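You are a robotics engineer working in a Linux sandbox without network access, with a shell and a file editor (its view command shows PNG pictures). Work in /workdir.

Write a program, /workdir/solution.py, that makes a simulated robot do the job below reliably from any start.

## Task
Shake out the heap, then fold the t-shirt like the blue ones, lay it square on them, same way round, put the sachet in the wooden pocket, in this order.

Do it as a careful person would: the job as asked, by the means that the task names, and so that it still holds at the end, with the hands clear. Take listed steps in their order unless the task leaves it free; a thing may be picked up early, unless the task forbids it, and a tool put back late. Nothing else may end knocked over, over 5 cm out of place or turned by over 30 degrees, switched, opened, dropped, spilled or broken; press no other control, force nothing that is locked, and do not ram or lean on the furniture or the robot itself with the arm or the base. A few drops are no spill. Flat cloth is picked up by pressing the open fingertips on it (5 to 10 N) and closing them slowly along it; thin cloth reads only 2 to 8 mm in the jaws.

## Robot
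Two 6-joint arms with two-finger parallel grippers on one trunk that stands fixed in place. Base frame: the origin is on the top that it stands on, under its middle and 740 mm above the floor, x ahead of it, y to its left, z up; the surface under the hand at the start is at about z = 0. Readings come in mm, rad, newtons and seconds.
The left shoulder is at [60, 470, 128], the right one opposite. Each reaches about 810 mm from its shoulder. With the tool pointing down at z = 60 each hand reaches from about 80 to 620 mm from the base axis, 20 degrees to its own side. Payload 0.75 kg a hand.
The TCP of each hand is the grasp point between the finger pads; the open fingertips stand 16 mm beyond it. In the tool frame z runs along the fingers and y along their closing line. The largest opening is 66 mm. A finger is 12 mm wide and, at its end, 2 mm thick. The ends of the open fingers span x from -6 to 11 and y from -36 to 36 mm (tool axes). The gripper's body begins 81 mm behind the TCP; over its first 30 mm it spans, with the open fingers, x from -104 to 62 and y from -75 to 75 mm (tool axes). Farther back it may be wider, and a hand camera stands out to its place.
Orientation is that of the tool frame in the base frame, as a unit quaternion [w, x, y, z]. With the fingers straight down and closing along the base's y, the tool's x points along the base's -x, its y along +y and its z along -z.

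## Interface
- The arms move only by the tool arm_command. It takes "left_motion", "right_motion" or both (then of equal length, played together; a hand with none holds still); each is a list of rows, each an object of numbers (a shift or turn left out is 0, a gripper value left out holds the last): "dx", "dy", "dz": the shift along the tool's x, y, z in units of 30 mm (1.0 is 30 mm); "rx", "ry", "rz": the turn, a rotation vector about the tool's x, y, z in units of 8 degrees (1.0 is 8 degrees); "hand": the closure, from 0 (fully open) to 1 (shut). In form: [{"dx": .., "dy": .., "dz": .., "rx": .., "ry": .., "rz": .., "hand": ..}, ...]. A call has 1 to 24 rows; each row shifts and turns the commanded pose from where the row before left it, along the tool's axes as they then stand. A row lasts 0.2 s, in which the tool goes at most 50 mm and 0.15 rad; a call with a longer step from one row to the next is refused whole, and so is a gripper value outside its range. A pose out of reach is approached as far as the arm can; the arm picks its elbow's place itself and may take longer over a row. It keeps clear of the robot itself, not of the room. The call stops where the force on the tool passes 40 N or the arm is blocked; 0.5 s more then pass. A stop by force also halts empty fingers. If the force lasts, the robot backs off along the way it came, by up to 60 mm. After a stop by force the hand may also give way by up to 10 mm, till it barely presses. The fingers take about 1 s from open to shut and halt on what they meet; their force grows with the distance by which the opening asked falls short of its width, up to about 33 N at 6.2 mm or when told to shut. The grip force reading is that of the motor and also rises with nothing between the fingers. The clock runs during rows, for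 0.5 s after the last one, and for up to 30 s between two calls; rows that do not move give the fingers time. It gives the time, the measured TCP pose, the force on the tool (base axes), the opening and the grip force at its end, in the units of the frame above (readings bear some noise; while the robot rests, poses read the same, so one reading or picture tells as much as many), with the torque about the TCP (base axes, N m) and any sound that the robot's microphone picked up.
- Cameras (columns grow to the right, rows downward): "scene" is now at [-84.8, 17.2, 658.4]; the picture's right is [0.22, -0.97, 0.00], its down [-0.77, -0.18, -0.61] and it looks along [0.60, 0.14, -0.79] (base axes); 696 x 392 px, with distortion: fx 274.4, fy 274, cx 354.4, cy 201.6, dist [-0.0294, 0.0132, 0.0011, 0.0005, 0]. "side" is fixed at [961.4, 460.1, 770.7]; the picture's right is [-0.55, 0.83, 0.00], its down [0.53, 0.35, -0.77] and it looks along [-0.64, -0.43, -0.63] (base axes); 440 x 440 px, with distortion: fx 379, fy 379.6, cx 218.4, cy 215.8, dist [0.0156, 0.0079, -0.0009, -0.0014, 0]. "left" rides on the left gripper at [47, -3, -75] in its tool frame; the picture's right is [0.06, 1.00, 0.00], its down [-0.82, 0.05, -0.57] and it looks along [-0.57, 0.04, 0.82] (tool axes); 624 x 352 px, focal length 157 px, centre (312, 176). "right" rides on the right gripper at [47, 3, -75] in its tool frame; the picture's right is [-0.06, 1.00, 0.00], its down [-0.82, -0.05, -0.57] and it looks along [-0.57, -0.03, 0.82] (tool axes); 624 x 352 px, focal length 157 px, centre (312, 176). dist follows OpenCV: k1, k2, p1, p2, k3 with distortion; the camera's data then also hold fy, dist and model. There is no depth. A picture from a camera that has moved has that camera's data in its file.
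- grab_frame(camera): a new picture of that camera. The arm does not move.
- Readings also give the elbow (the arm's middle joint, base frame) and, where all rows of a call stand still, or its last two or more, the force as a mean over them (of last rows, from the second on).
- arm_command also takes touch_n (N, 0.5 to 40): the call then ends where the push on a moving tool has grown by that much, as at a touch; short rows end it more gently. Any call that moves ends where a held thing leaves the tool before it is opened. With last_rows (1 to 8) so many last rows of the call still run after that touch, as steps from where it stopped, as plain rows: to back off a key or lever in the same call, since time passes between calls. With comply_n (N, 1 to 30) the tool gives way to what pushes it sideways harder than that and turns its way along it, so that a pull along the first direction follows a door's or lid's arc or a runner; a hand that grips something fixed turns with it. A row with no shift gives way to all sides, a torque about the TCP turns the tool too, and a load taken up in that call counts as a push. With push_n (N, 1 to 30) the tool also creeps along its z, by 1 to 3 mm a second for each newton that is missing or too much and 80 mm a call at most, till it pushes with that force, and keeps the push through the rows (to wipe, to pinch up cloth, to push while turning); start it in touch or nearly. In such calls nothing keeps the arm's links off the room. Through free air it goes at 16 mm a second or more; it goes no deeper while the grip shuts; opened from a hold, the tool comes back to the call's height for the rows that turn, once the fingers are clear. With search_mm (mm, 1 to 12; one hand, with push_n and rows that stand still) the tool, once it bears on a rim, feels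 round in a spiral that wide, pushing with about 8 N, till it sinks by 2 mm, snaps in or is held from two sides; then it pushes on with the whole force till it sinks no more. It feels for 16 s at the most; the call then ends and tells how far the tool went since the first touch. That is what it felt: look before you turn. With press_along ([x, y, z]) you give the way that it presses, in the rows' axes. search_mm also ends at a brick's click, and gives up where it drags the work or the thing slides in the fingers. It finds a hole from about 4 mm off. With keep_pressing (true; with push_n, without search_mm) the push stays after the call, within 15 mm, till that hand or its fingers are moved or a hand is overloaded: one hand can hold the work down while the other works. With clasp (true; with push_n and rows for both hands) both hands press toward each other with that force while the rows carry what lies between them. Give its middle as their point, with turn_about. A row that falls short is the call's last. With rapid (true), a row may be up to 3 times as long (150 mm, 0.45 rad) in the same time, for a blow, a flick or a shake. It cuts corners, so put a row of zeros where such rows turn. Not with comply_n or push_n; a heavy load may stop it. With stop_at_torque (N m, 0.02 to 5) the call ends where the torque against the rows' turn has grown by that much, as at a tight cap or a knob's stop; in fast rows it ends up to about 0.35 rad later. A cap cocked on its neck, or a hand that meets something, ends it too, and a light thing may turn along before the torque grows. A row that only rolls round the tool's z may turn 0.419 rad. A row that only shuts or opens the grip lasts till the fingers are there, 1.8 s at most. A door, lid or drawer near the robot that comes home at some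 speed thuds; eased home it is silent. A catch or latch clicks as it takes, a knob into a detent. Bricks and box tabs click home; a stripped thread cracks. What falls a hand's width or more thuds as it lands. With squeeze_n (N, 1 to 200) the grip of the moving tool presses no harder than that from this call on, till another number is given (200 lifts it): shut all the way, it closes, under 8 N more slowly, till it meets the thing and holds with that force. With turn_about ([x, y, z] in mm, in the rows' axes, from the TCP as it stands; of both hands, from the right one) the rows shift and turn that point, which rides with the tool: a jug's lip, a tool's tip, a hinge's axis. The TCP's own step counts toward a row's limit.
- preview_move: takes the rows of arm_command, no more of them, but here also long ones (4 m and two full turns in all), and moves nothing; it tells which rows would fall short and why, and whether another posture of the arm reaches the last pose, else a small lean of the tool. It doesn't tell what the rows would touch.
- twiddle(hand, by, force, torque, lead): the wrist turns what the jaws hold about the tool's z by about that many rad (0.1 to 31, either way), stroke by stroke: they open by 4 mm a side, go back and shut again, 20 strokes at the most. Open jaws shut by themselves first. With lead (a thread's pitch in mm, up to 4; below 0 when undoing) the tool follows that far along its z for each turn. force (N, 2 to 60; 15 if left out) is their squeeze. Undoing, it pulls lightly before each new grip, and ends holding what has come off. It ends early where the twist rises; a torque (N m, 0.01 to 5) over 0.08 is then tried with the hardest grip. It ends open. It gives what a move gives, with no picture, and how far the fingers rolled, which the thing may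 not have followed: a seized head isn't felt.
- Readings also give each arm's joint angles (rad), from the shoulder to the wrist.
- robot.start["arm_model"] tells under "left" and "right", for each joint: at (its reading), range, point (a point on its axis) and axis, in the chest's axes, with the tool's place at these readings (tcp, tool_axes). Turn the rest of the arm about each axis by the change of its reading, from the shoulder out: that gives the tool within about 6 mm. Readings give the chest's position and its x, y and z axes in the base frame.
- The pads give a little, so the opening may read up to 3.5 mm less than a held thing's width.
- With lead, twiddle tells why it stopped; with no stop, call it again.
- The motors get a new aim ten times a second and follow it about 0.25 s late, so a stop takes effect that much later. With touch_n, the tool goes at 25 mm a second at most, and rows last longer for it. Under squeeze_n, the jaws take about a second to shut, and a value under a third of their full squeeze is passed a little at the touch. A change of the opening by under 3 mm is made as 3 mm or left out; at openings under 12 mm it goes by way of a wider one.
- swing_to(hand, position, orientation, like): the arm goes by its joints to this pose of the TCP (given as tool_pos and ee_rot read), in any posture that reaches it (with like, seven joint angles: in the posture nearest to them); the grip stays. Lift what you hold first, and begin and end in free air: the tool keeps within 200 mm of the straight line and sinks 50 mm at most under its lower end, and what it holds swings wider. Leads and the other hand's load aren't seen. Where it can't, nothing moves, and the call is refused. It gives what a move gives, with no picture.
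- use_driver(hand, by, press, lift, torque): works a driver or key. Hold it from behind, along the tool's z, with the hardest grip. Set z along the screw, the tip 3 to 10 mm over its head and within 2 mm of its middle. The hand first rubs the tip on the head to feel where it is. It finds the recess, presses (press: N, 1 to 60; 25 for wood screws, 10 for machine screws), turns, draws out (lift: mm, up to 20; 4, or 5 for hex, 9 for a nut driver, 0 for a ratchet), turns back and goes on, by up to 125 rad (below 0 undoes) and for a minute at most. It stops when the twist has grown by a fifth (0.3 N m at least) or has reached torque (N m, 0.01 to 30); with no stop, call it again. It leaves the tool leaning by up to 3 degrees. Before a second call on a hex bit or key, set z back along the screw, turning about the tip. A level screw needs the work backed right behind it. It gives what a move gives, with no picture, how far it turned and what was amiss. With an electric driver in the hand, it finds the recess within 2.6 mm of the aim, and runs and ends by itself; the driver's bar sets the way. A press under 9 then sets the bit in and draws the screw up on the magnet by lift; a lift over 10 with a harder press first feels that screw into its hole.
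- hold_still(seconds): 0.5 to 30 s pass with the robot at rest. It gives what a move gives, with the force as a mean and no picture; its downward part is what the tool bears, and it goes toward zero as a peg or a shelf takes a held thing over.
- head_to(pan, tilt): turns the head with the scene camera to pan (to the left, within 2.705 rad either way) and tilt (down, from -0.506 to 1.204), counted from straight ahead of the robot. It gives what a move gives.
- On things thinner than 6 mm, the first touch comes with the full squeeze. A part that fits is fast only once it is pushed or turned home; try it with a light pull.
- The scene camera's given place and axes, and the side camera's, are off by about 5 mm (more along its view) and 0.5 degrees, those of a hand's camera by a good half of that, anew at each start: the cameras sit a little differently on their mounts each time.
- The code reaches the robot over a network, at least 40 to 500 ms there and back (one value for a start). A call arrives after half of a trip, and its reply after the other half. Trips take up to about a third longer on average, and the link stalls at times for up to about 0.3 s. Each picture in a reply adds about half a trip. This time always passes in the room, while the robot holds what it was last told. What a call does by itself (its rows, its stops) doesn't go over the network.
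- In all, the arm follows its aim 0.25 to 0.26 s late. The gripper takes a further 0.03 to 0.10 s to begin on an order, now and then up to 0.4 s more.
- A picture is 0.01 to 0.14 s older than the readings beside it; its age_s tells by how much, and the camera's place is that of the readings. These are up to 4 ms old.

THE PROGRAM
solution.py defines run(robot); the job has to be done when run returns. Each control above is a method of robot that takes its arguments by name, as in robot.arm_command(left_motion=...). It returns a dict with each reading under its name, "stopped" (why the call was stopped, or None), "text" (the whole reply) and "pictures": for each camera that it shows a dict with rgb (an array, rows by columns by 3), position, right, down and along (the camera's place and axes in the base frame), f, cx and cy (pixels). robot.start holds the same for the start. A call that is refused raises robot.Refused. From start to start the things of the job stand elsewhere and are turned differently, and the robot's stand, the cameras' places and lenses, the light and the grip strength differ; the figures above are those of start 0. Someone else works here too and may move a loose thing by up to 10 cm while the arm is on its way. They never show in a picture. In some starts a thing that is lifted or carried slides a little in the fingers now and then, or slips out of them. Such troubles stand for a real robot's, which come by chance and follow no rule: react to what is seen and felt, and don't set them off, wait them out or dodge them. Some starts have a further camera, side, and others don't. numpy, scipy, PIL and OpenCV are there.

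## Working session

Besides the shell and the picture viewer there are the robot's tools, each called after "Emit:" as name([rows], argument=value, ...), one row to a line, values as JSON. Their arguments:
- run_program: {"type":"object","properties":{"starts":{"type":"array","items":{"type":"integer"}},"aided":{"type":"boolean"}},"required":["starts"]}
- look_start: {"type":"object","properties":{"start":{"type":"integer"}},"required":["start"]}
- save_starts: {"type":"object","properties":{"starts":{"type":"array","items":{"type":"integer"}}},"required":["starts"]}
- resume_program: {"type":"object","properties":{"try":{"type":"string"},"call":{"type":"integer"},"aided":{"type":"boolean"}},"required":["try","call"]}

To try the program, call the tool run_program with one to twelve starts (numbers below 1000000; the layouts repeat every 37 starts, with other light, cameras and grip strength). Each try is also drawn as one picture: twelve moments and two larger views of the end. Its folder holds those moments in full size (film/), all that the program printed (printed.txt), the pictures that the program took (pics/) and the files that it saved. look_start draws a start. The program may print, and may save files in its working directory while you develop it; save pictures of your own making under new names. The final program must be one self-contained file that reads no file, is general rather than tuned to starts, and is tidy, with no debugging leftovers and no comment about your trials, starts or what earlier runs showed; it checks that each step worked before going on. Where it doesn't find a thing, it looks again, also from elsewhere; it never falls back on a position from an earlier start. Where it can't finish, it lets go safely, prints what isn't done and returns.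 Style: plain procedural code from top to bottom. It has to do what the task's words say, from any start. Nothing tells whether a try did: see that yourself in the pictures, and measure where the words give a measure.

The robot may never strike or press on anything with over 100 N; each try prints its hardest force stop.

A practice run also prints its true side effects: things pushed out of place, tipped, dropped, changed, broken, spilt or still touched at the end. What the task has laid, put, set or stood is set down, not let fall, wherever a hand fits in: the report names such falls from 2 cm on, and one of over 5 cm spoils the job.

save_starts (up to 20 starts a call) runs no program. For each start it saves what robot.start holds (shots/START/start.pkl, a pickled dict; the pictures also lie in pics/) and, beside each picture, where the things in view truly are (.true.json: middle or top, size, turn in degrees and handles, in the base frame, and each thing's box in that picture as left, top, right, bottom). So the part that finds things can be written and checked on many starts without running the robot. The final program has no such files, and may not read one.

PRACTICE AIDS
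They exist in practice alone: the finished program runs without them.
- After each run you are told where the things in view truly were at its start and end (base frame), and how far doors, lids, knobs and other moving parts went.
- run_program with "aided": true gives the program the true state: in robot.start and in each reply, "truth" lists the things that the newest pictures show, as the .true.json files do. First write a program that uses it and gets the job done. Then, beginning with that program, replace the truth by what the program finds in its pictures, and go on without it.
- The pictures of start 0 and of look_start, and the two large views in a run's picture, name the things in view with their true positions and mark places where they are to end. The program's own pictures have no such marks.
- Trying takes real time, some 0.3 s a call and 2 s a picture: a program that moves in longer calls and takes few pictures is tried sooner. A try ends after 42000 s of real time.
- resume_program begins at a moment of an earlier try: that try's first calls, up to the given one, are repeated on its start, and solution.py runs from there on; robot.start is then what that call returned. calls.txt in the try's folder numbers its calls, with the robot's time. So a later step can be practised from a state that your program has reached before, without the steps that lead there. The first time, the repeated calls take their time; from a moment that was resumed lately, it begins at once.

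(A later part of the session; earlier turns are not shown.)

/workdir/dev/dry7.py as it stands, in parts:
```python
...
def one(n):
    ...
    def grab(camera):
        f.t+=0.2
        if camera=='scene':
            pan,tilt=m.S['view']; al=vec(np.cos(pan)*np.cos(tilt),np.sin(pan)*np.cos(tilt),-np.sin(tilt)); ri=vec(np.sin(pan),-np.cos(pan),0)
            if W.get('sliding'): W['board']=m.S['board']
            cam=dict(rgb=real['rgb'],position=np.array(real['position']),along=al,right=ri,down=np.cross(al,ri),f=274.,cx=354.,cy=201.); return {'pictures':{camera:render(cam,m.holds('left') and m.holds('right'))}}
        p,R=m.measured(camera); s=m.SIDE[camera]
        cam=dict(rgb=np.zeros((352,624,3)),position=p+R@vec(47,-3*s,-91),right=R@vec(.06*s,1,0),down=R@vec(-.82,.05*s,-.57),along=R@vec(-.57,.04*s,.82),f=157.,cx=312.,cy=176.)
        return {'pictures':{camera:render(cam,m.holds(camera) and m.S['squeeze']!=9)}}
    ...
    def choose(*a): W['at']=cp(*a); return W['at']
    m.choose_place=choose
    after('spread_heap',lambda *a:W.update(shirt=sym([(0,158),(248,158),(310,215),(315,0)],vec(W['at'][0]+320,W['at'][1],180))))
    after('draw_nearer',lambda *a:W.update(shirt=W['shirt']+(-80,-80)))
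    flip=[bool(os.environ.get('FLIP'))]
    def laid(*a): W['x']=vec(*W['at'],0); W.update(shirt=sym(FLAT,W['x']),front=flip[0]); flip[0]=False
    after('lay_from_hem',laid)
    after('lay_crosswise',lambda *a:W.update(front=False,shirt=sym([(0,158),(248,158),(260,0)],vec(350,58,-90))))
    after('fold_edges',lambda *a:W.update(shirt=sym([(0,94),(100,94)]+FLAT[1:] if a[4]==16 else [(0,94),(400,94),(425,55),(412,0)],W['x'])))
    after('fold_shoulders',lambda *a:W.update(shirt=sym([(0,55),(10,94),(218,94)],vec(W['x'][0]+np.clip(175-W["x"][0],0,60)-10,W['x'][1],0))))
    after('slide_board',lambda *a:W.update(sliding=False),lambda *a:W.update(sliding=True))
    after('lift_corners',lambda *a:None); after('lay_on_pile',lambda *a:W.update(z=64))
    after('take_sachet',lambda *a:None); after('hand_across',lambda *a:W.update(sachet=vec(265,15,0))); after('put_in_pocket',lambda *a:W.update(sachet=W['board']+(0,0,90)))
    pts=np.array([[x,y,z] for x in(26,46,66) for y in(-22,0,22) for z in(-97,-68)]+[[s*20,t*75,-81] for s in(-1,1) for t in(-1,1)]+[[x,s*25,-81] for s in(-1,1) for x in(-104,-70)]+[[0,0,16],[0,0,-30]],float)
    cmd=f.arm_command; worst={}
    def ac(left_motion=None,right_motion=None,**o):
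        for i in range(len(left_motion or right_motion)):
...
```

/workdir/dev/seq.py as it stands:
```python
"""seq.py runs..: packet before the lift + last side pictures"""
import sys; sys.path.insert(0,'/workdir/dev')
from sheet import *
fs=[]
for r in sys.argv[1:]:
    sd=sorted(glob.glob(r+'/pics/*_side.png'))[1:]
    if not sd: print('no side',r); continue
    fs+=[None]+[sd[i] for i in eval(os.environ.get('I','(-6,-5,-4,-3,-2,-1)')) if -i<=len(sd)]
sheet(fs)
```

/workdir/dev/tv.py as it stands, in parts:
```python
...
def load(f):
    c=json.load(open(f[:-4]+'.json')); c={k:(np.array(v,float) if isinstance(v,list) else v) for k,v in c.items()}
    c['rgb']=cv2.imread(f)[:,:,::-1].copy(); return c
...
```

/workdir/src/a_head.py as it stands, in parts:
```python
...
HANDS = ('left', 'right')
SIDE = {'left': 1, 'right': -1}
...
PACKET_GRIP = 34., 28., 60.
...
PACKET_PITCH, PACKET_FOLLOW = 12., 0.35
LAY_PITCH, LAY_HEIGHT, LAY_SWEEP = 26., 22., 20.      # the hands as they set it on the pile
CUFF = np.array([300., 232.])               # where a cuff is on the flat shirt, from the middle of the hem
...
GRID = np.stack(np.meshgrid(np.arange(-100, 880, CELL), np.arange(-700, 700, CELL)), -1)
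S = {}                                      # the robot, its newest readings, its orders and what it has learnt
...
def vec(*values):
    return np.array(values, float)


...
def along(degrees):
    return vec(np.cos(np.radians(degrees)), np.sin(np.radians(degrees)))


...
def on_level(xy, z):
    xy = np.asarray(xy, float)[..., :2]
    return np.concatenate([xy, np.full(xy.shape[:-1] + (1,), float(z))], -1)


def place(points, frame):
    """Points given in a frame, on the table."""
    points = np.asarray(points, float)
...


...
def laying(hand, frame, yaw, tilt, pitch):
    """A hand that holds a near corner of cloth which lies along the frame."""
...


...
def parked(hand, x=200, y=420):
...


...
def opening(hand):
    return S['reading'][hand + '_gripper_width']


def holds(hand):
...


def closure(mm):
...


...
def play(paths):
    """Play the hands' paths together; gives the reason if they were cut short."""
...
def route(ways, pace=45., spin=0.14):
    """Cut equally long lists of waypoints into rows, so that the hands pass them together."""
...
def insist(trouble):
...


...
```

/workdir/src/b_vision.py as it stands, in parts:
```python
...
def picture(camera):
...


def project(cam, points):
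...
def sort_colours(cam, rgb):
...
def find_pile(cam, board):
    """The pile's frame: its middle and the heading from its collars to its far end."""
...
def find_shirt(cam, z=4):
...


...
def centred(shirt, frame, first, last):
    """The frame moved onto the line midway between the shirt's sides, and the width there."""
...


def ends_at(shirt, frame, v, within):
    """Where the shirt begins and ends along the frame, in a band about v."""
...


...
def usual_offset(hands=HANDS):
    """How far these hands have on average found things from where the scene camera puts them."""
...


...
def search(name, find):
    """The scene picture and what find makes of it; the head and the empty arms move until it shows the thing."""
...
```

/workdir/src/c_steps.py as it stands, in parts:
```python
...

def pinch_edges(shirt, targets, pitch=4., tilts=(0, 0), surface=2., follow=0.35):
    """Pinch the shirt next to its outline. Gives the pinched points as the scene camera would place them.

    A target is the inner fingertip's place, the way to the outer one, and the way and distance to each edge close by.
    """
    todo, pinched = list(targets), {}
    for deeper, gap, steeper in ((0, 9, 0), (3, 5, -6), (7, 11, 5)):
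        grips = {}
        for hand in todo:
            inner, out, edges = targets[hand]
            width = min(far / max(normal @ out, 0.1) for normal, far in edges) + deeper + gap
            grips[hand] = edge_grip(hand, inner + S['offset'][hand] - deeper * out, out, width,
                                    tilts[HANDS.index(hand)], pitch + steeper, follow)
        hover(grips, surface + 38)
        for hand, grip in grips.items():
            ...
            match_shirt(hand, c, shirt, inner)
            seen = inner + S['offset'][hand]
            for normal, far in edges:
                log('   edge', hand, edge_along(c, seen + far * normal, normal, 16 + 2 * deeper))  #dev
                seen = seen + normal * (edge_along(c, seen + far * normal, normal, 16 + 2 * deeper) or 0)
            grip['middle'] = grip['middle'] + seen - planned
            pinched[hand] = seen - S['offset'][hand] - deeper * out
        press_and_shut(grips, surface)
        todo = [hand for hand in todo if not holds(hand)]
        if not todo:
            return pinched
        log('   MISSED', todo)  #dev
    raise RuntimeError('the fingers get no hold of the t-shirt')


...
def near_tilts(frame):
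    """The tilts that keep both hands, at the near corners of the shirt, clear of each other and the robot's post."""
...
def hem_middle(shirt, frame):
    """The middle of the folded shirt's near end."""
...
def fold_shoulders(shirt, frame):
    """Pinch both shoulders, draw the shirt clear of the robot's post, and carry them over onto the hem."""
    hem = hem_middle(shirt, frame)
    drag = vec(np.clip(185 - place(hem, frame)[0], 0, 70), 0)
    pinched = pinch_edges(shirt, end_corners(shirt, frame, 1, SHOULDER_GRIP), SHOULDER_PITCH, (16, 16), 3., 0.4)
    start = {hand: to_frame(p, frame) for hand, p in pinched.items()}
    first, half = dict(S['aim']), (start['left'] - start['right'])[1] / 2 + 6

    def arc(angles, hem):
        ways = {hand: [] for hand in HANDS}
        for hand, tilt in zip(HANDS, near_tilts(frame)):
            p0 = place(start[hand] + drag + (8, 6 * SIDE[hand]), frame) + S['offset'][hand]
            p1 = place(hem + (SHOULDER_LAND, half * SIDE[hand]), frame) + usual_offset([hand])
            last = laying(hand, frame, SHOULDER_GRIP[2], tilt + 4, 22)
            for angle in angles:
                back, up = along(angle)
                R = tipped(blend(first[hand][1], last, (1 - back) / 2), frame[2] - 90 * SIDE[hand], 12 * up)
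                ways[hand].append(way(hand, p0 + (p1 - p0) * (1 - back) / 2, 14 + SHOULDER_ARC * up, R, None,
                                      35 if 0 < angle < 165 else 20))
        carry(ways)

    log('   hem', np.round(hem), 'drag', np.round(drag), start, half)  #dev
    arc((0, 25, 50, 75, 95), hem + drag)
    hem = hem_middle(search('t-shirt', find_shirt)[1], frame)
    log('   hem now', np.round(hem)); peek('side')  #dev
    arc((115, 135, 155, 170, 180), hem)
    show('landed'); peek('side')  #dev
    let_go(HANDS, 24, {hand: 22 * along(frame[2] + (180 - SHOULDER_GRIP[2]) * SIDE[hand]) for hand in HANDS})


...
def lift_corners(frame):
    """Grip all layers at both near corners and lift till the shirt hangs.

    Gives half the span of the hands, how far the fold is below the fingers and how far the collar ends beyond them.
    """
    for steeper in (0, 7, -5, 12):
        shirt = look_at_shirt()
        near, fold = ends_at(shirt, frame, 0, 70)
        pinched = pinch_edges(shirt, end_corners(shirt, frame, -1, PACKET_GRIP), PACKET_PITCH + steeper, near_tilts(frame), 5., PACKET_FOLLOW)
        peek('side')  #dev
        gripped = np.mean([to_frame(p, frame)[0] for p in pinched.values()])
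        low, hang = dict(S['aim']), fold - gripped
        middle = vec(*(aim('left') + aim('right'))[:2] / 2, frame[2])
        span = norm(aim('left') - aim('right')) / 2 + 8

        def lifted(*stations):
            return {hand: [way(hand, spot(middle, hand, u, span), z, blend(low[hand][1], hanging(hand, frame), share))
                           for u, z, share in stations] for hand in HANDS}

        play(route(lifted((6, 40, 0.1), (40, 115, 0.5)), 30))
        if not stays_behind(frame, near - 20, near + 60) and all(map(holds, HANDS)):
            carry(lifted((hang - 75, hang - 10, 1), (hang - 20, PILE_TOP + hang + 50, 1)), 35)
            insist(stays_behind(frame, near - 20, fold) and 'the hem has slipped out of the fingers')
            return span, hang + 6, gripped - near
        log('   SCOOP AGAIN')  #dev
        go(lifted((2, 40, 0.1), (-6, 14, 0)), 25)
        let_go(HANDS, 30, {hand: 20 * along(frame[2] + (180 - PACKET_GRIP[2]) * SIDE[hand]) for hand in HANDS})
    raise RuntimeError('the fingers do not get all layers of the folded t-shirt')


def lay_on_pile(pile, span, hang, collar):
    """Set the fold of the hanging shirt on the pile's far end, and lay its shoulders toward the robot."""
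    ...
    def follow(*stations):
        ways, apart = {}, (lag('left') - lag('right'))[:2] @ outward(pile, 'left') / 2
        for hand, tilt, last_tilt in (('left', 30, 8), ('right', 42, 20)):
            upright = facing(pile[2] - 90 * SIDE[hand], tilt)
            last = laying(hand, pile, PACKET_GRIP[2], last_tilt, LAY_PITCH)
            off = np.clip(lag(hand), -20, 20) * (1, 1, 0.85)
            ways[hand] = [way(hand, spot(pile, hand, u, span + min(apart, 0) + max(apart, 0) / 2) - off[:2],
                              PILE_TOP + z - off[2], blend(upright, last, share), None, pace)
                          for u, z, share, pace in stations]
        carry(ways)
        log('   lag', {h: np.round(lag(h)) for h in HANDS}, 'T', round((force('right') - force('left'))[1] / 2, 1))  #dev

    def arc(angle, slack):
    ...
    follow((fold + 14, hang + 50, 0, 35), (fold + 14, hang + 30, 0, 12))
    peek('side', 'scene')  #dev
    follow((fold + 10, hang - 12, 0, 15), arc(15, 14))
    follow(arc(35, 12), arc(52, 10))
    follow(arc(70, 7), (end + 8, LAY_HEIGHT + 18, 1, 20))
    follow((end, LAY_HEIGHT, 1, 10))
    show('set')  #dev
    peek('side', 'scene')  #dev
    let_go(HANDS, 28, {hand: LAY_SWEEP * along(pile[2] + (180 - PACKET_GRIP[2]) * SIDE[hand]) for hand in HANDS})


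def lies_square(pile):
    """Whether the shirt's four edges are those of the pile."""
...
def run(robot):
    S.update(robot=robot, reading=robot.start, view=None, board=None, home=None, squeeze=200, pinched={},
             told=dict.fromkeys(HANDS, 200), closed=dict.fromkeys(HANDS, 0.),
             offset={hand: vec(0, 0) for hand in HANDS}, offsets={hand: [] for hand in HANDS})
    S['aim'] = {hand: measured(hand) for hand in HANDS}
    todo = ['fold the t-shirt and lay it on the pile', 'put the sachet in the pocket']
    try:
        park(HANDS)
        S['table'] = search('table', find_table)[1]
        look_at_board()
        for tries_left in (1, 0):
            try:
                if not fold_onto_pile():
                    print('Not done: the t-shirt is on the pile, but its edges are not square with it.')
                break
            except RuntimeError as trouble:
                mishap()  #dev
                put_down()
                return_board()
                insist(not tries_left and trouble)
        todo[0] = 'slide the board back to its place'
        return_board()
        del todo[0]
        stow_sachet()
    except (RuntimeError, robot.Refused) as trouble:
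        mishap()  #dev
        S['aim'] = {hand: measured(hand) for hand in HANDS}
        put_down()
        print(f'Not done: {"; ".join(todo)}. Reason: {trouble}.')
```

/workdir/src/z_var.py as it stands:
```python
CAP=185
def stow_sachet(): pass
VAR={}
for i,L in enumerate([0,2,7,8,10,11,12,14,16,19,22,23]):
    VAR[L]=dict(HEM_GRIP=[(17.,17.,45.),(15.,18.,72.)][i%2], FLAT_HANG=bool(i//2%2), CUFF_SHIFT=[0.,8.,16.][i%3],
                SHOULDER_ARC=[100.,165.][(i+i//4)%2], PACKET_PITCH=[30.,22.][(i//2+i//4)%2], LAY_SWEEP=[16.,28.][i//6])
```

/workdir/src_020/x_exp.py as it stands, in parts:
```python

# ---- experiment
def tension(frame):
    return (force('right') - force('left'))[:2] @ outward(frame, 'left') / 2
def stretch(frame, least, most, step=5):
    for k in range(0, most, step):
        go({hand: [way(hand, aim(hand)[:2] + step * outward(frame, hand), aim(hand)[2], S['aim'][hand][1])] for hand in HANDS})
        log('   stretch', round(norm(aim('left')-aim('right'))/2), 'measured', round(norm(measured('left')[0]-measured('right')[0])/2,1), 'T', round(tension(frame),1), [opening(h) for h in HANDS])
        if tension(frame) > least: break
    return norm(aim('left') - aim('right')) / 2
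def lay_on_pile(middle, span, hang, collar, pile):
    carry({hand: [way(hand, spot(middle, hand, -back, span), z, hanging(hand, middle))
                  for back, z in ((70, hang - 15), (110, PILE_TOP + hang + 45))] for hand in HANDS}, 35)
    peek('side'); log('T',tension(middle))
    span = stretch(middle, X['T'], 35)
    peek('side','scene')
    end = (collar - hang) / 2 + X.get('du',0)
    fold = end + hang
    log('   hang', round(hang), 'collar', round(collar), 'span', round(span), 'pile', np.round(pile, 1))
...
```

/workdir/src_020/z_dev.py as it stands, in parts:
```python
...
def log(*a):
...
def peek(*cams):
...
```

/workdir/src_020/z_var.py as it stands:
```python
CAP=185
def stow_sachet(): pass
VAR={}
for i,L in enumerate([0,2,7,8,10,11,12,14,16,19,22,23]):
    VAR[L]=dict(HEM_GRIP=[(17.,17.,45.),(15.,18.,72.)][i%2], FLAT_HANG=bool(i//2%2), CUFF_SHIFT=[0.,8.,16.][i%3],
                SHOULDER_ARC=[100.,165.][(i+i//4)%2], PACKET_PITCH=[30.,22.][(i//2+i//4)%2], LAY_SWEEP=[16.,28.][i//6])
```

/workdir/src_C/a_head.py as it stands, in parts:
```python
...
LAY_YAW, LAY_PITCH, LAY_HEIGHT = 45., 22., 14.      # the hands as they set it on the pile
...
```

```bash
cd /workdir; python3 - <<'E'
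c=open('src/c_steps.py').read()
c=c.replace("""    hem = hem_middle(search('t-shirt', find_shirt)[1], frame)
    log('   hem now', np.round(hem)); peek('side')  #dev
    arc((115, 135, 155, 170, 180), hem)
""","""    shirt = find_shirt(picture('scene'))
    insist(shirt is None and 'the t-shirt has left its place')
    log('   hem now', np.round(hem_middle(shirt, frame))); peek('side')  #dev
    arc((115, 135, 155, 170, 180), np.clip(hem_middle(shirt, frame), hem + drag - 40, hem + drag + 40))
""")
c=c.replace("def pinch_edges(shirt, targets, pitch=4., tilts=(0, 0), surface=2., follow=0.35):","def pinch_edges(shirt, targets, pitch=4., tilts=(0, 0), surface=2., follow=0.35, thick=0.):")
c=c.replace("for deeper, gap, steeper in ((0, 9, 0), (3, 5, -6), (7, 11, 5)):","for deeper, gap, steeper, least in ((0, 9, 0, thick), (3, 5, -6, thick), (7, 11, 5, 0)):")
c=c.replace("todo = [hand for hand in todo if not holds(hand)]","todo = [hand for hand in todo if not holds(hand) or opening(hand) < least]")
c=c.replace("near_tilts(frame), 5., PACKET_FOLLOW)","near_tilts(frame), 5., PACKET_FOLLOW, 3.)")
c=c.replace("""        play(route(lifted((6, 40, 0.1), (40, 115, 0.5)), 30))
""","""        play(route(lifted((6, 40, 0.1), (40, 115, 0.5)), 30))
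        peek('left', 'right')  #dev
""")
open('src/c_steps.py','w').write(c)
open('src/z_var.py','w').write("CAP=999\nVAR={}\n")
open('src/x_exp.py','w').write('''

# ---- experiment
def _run(robot):
    S.update(robot=robot, reading=robot.start, view=(0,1.0), home=None, squeeze=200, pinched={}, told=dict.fromkeys(HANDS, 200), closed={'left':closure(26),'right':closure(24)},
             offset={'left':vec(-6,10),'right':vec(-4,4)}, offsets={'left':[vec(0,12)],'right':[vec(1.5,1)]}, board=vec(164.3,227.8,-9.5))
    S['aim'] = {hand: parked(hand)[:2] for hand in HANDS}
    S['table'] = (GRID[...,0]<680)&(np.abs(GRID[...,1])<600)
    globals().update(X)
    cam = picture('scene'); pile = find_pile(cam, S['board']); shirt = find_shirt(cam)
    frame = vec(113.4,-56.2,0.7); near, far = ends_at(shirt, frame, 0, 70); frame = centred(shirt, frame, near + 30, far - 15)[0]
    log('frame', frame, 'pile', pile)
    hold = lift_corners(frame)
    lay_on_pile(pile + on_level(usual_offset(), 0), *hold)
    lies_square(pile)
X={}
''')
E
sed -i 's/    if not fold_onto_pile/&/' src/c_steps.py; ./build.sh dev && python3 dev/dry7.py 0 5 10 13 21 26 27 35 2>&1 | cut -c1-330
```

```text
1494 /workdir/solution.py
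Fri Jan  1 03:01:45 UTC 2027
== 0 t=206 ['fold_edges:169'] {'pile': (12, 'spread_heap', 10), 'table': (50, 'spread_heap', 10), 'pole': (80, 'lay_from_hem', 44), 'hands': (31, 'fold_shoulders', 75)}
       MISHAP RuntimeError: the t-shirt has left its place
       MISHAP RuntimeError: the t-shirt has left its place
       MISHAP RuntimeError: the shoulders do not stay on the hem
       MISHAP RuntimeError: the t-shirt has left its place
       MISHAP RuntimeError: the t-shirt has left its place
       MISHAP RuntimeError: the shoulders do not stay on the hem
== 5 t=206 ['fold_edges:169'] {'pile': (49, 'lay_from_hem', 30), 'table': (44, 'spread_heap', 10), 'pole': (75, 'lay_from_hem', 146), 'hands': (37, 'fold_shoulders', 176)}
       MISHAP RuntimeError: the t-shirt has left its place
       MISHAP RuntimeError: the t-shirt has left its place
       MISHAP RuntimeError: the shoulders do not stay on the hem
       MISHAP RuntimeError: the t-shirt has left its place
       MISHAP RuntimeError: the t-shirt has left its place
       MISHAP RuntimeError: the shoulders do not stay on the hem
== 10 t=207 ['fold_edges:169'] {'pile': (36, 'spread_heap', 8), 'table': (30, 'spread_heap', 8), 'pole': (79, 'lay_from_hem', 146), 'hands': (33, 'fold_shoulders', 92)}
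       MISHAP RuntimeError: the t-shirt has left its place
       MISHAP RuntimeError: the t-shirt has left its place
       MISHAP RuntimeError: the shoulders do not stay on the hem
       MISHAP RuntimeError: the t-shirt has left its place
       MISHAP RuntimeError: the t-shirt has left its place
       MISHAP RuntimeError: the shoulders do not stay on the hem
== 13 t=208 ['fold_edges:170'] {'pile': (37, 'spread_heap', 9), 'table': (30, 'spread_heap', 9), 'pole': (80, 'lay_from_hem', 45), 'hands': (32, 'fold_shoulders', 194)}
       MISHAP RuntimeError: the t-shirt has left its place
       MISHAP RuntimeError: the t-shirt has left its place
       MISHAP RuntimeError: the shoulders do not stay on the hem
       MISHAP RuntimeError: the t-shirt has left its place
       MISHAP RuntimeError: the t-shirt has left its place
       MISHAP RuntimeError: the shoulders do not stay on the hem
== 21 t=208 ['fold_edges:170'] {'pile': (23, 'spread_heap', 9), 'table': (41, 'fold_shoulders', 76), 'pole': (67, 'lay_from_hem', 44), 'hands': (46, 'fold_shoulders', 75)}
       MISHAP RuntimeError: the t-shirt has left its place
       MISHAP RuntimeError: the t-shirt has left its place
       MISHAP RuntimeError: the shoulders do not stay on the hem
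       MISHAP RuntimeError: the t-shirt has left its place
       MISHAP RuntimeError: the t-shirt has left its place
       MISHAP RuntimeError: the shoulders do not stay on the hem
== 26 t=208 ['fold_edges:170'] {'pile': (33, 'lay_from_hem', 29), 'table': (37, 'fold_shoulders', 76), 'pole': (66, 'lay_from_hem', 45), 'hands': (50, 'fold_shoulders', 194)}
       MISHAP RuntimeError: the t-shirt has left its place
       MISHAP RuntimeError: the t-shirt has left its place
       MISHAP RuntimeError: the shoulders do not stay on the hem
       MISHAP RuntimeError: the t-shirt has left its place
       MISHAP RuntimeError: the t-shirt has left its place
       MISHAP RuntimeError: the shoulders do not stay on the hem
== 27 t=207 ['fold_edges:170'] {'pile': (50, 'spread_heap', 8), 'table': (13, 'spread_heap', 11), 'pole': (78, 'lay_from_hem', 45), 'hands': (32, 'fold_shoulders', 75)}
       MISHAP RuntimeError: the t-shirt has left its place
       MISHAP RuntimeError: the t-shirt has left its place
       MISHAP RuntimeError: the shoulders do not stay on the hem
       MISHAP RuntimeError: the t-shirt has left its place
       MISHAP RuntimeError: the t-shirt has left its place
       MISHAP RuntimeError: the shoulders do not stay on the hem
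== 35 t=206 ['fold_edges:168'] {'pile': (55, 'spread_heap', 9), 'table': (51, 'spread_heap', 111), 'pole': (98, 'lay_from_hem', 145), 'hands': (24, 'fold_shoulders', 75)}
       MISHAP RuntimeError: the t-shirt has left its place
       MISHAP RuntimeError: the t-shirt has left its place
       MISHAP RuntimeError: the shoulders do not stay on the hem
       MISHAP RuntimeError: the t-shirt has left its place
       MISHAP RuntimeError: the t-shirt has left its place
       MISHAP RuntimeError: the shoulders do not stay on the hem
```

```bash
cd /workdir; sed -i "s/render(cam,m.holds('left') and m.holds('right'))/render(cam,m.holds('left') and m.holds('right') and W.get('step')!='fold_shoulders')/; s/if a\[4\]==16/if a[3]==16/" dev/dry7.py; python3 dev/dry7.py 0 5 10 13 21 26 27 35 2>&1 | cut -c1-330
```

```text
== 0 t=194 ['put_in_pocket:194'] {'pile': (12, 'spread_heap', 10), 'table': (50, 'spread_heap', 10), 'pole': (52, 'fold_shoulders', 107), 'hands': (21, 'lift_corners', 127), 'joint left': (-1, 'lay_on_pile', 142), 'q': [-0.26, -0.21, 2.38, -0.68, 0.87, 3.1]}
== 5 t=194 ['put_in_pocket:194'] {'pile': (32, 'put_in_pocket', 189), 'table': (44, 'spread_heap', 10), 'pole': (51, 'fold_shoulders', 107), 'hands': (23, 'lift_corners', 128)}
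== 10 t=193 ['put_in_pocket:192'] {'pile': (32, 'put_in_pocket', 188), 'table': (30, 'spread_heap', 8), 'pole': (53, 'fold_shoulders', 107), 'hands': (21, 'lift_corners', 128)}
== 13 t=195 ['put_in_pocket:195'] {'pile': (32, 'put_in_pocket', 192), 'table': (30, 'spread_heap', 9), 'pole': (53, 'fold_shoulders', 107), 'hands': (22, 'lift_corners', 129)}
== 21 t=195 ['put_in_pocket:194'] {'pile': (23, 'spread_heap', 9), 'table': (40, 'fold_edges', 82), 'pole': (48, 'fold_shoulders', 107), 'hands': (23, 'lift_corners', 127), 'joint left': (-1, 'lay_on_pile', 142), 'q': [-0.26, -0.21, 2.38, -0.68, 0.88, 3.1]}
== 26 t=194 ['put_in_pocket:194'] {'pile': (32, 'put_in_pocket', 190), 'table': (31, 'fold_edges', 81), 'pole': (47, 'fold_shoulders', 107), 'hands': (23, 'lift_corners', 127)}
== 27 t=196 ['put_in_pocket:196'] {'pile': (32, 'put_in_pocket', 191), 'table': (13, 'spread_heap', 11), 'pole': (52, 'fold_shoulders', 107), 'hands': (21, 'lift_corners', 129)}
== 35 t=194 ['put_in_pocket:194'] {'pile': (32, 'put_in_pocket', 189), 'table': (52, 'spread_heap', 10), 'pole': (62, 'fold_shoulders', 107), 'hands': (22, 'lift_corners', 127), 'joint left': (-1, 'lay_on_pile', 142), 'q': [-0.19, -0.24, 2.36, -0.72, 0.89, 3.14]}
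```

```bash
cd /workdir; python3 - <<'E'
c=open('src/c_steps.py').read()
c=c.replace("last = laying(hand, pile, PACKET_GRIP[2], last_tilt, LAY_PITCH)","last = laying(hand, pile, LAY_YAW, last_tilt, LAY_PITCH)")
c=c.replace("LAY_SWEEP * along(pile[2] + (180 - PACKET_GRIP[2]) * SIDE[hand])","LAY_SWEEP * along(pile[2] + (180 - LAY_YAW) * SIDE[hand])")
open('src/c_steps.py','w').write(c)
a=open('src/a_head.py').read()
a=a.replace("LAY_PITCH, LAY_HEIGHT, LAY_SWEEP = 26., 22., 20.      #","LAY_YAW, LAY_PITCH, LAY_HEIGHT, LAY_SWEEP = 48., 26., 20., 22.      #")
open('src/a_head.py','w').write(a)
E
./build.sh dev;  python3 dev/dry7.py 2>&1 | cut -c1-260 | grep -v "^== .*127)}$\|^== .*128)}$\|^== .*129)}$"; ./build.sh dev x_exp.py
```

```text
1494 /workdir/solution.py
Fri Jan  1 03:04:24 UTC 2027
== 3 t=191 ['put_in_pocket:191'] {'pile': (19, 'spread_heap', 9), 'table': (48, 'fold_shoulders', 99), 'pole': (51, 'fold_shoulders', 107), 'hands': (22, 'lift_corners', 126)}
== 12 t=191 ['put_in_pocket:190'] {'pile': (32, 'put_in_pocket', 186), 'table': (48, 'fold_shoulders', 99), 'pole': (50, 'fold_shoulders', 106), 'hands': (24, 'lift_corners', 126)}
== 14 t=191 ['put_in_pocket:191'] {'pile': (32, 'put_in_pocket', 188), 'table': (45, 'fold_shoulders', 99), 'pole': (50, 'fold_shoulders', 106), 'hands': (23, 'lift_corners', 126)}
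== 15 t=192 ['put_in_pocket:191'] {'pile': (32, 'put_in_pocket', 187), 'table': (51, 'fold_shoulders', 98), 'pole': (53, 'fold_shoulders', 106), 'hands': (22, 'lift_corners', 126)}
== 17 t=192 ['put_in_pocket:191'] {'pile': (32, 'put_in_pocket', 187), 'table': (51, 'fold_shoulders', 98), 'pole': (52, 'fold_shoulders', 106), 'hands': (22, 'lift_corners', 126)}
== 24 t=192 ['put_in_pocket:191'] {'pile': (32, 'put_in_pocket', 186), 'table': (44, 'fold_edges', 81), 'pole': (50, 'fold_shoulders', 106), 'hands': (24, 'lift_corners', 126)}
== 28 t=209 ['put_in_pocket:209'] {'pile': (32, 'put_in_pocket', 204), 'table': (37, 'draw_nearer', 8), 'pole': (52, 'fold_shoulders', 120), 'hands': (22, 'lift_corners', 141)}
== 30 t=199 ['put_in_pocket:199'] {'pile': (32, 'put_in_pocket', 193), 'table': (51, 'spread_heap', 8), 'pole': (37, 'fold_shoulders', 106), 'hands': (21, 'lift_corners', 128), 'joint left': (-1, 'lay_on_pile', 142), 'q': [-0.06, 0.1, 1.83, -0.57, 1.12, -3.13]
== 33 t=192 ['put_in_pocket:192'] {'pile': (32, 'put_in_pocket', 187), 'table': (48, 'fold_shoulders', 99), 'pole': (50, 'fold_shoulders', 106), 'hands': (24, 'lift_corners', 126)}
== 36 t=192 ['put_in_pocket:191'] {'pile': (32, 'put_in_pocket', 186), 'table': (51, 'fold_shoulders', 98), 'pole': (52, 'fold_shoulders', 106), 'hands': (21, 'lift_corners', 126)}
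1510 /workdir/solution.py
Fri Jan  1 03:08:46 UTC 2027
```

```bash
cd /workdir; grep -h "on pile\|hang " runs/018_*/log.txt runs/019_*/log.txt | cut -c1-150; H=300 I="(-6,-5,-4,-3,-2,-1)" python3 dev/seq.py runs/018_start{36,3,13,26}
```

```text
   hang 146 collar 78 span 73 pile [339.3 202.2  -8.7]
== 182.4 on pile: near far left left right right [-51.  40. -39.  31.  32.  22.]
   hang 146 collar 71 span 65 pile [335.9 195.3  -8.4]
== 239.2 on pile: near far left left right right [-10.   2. -24.   1.  17.  13.]
   hang 163 collar 69 span 49 pile [292.1 241.   10.9]
   hang 163 collar 71 span 62 pile [311.3 201.8  -4.8]
== 156.5 on pile: near far left left right right [-13.  -0. -17.   3.  16.  17.]
   hang 144 collar 84 span 70 pile [296.5 206.    7.1]
== 254.0 on pile: near far left left right right [-17.  -0. -28. -17.  27.  51.]
   hang 161 collar 72 span 70 pile [317.8 196.4  -4.2]
== 170.1 on pile: near far left left right right [-23.   2. -19. -24.  23.  42.]
   hang 158 collar 75 span 66 pile [322.4 203.   -9.7]
== 164.1 on pile: near far left left right right [ 4. -4. -8. -5. 27. 21.]
   hang 149 collar 71 span 68 pile [316.7 212.7  -3.7]
== 182.3 on pile: near far left left right right [-10. -13. -12.  11.  18.  20.]
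   hang 160 collar 62 span 65 pile [290.1 203.5  10.4]
== 178.6 on pile: near far left left right right [-19.   8.  -3.  19.  -2.  -6.]
   hang 146 collar 79 span 63 pile [310.  216.   -4.1]
== 224.9 on pile: near far left left right right [-16.   2. -15.   6.   9.  21.]
   hang 143 collar 87 span 61 pile [295.7 207.3   1.1]
== 165.3 on pile: near far left left right right [-22.   1.  -5.  29.  14.   7.]
   hang 155 collar 69 span 75 pile [322.8 223.3  -8.7]
== 179.8 on pile: near far left left right right [-37.  24.   9.   6.   5.   2.]
   hang 150 collar 70 span 83 pile [316.7 212.7  -3.7]
== 182.1 on pile: near far left left right right [ -2. -14.  16.  11.   3.  21.]
```

View /workdir/view/m.png

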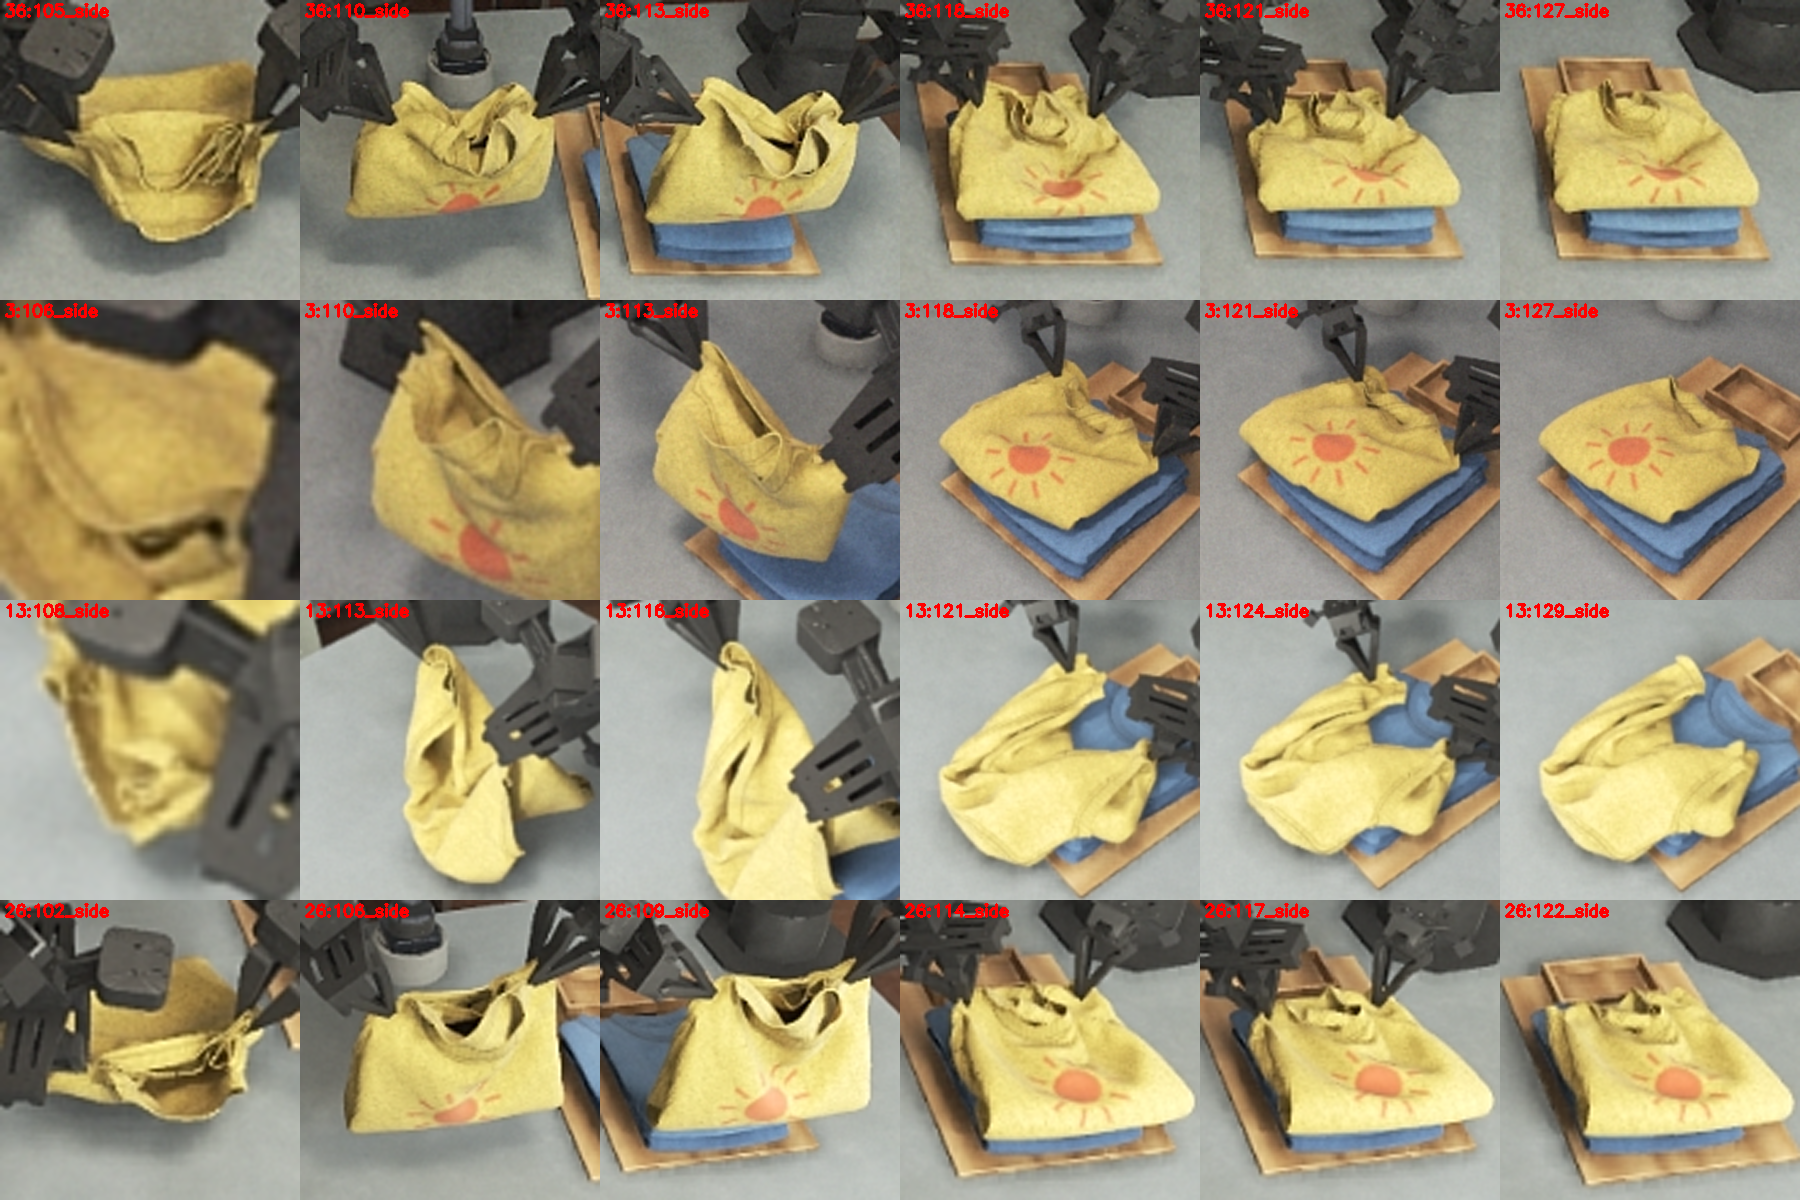

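```bash
cd /workdir; cat > dev/hang.py <<'E'
import sys,re,glob; sys.path.insert(0,'/workdir/dev'); sys.path.insert(0,'/workdir')
from tv import load
import numpy as np, cv2, os, solution as m
m.log=lambda *a:None
ims=[]
for r in sys.argv[1:]:
    L=open(r+'/log.txt').read(); g=re.findall(r'hang (\d+) collar (\d+) span (\d+) pile \[([^\]]*)\]',L); e=re.findall(r'scene error \[([^\]]*)\]',L); o=re.findall(r'right right \[([^\]]*)\]',L)
    if not o: continue
    hang,collar,span=map(float,g[-1][:3]); pile=np.array(g[-1][3].split(),float); pile[:2]-=np.array(e[-1].split(),float); o=np.array(o[-1].split(),float)
    fold=(collar+hang)/2
    fs=sorted(glob.glob(r+'/pics/*_scene.png'))[1:]; best=None
    v,z=np.meshgrid(np.arange(190,-191,-1.),np.arange(300,0,-1.))
    P=np.dstack([m.place(np.dstack([fold+14+0*v,v]),pile),z])
    for f in fs[-14:]:
        c=load(f); rgb=cv2.remap(c['rgb'],m.project(c,P),None,cv2.INTER_LINEAR); y=m.sort_colours(c,rgb.astype(np.float32))['yellow']
        s=y[(z>90)&(z<200)&(np.abs(v)<70)].mean()-y[z<50].mean()*2
        if best is None or s>best[0]: best=s,f,rgb,y
    s,f,rgb,y=best
    rows=[(v[i][y[i]].max(),v[i][y[i]].min()) for i in range(len(z)) if y[i].sum()>120]; zs=[z[i,0] for i in range(len(z)) if y[i].sum()>120]
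    rows=np.array(rows); k=slice(-60,-15)
    print(r[-3:],f[-13:],'hang mid %.0f width %.0f bottom %.0f'%(rows[k].mean(),np.mean(rows[k,0]-rows[k,1]),zs[-1]),'| final near mid %.0f far mid %.0f far end %.0f width %.0f'%((o[2]-o[4])/2,(o[3]-o[5])/2,o[1],189+o[3]+o[5]))
    im=rgb[:,:,::-1].copy(); im[::3,190]=(255,0,0); cv2.putText(im,r[-3:],(4,16),0,0.55,(0,0,255),2); ims.append(im)
while len(ims)%5: ims.append(ims[0]*0)
cv2.imwrite('/workdir/view/m.png',np.vstack([np.hstack(ims[i:i+5]) for i in range(0,len(ims),5)]))
E
python3 dev/hang.py runs/018_*
```

```text
t13 117_scene.png hang mid 17 width 225 bottom 21 | final near mid -36 far mid 4 far end 40 width 242
t18 136_scene.png hang mid 14 width 195 bottom 47 | final near mid -20 far mid -6 far end 2 width 203
t26 110_scene.png hang mid 13 width 200 bottom 63 | final near mid -16 far mid -7 far end -0 width 209
t28 164_scene.png hang mid 3 width 202 bottom 66 | final near mid -28 far mid -34 far end -0 width 223
rt3 114_scene.png hang mid -20 width 201 bottom 70 | final near mid -21 far mid -33 far end 2 width 207
t34 112_scene.png hang mid 16 width 209 bottom 55 | final near mid -18 far mid -13 far end -4 width 205
t36 114_scene.png hang mid 10 width 231 bottom 65 | final near mid -15 far mid -4 far end -13 width 220
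t46 151_scene.png hang mid nan width nan bottom 153 | final near mid -0 far mid 12 far end 8 width 202
t54 155_scene.png hang mid 8 width 200 bottom 33 | final near mid -12 far mid -8 far end 2 width 216
t57 116_scene.png hang mid 26 width 213 bottom 71 | final near mid -10 far mid 11 far end 1 width 225
t64 122_scene.png hang mid 6 width 166 bottom 68 | final near mid 2 far mid 2 far end 24 width 197/workdir/dev/hang.py:21: RuntimeWarning: Mean of empty slice.
  print(r[-3:],f[-13:],'hang mid %.0f width %.0f bottom %.0f'%(rows[k].mean(),np.mean(rows[k,0]-rows[k,1]),zs[-1]),'| final near mid %.0f far mid %.0f far end %.0f width %.0f'%((o[2]-o[4])/2,(o[3]-o[5])/2,o[1],189+o[3]+o[5]))
numpy/_core/_methods.py:144: RuntimeWarning: invalid value encountered in scalar divide
  ret = ret.dtype.type(ret / rcount)
numpy/_core/fromnumeric.py:3860: RuntimeWarning: Mean of empty slice.
  return _methods._mean(a, axis=axis, dtype=dtype,
```

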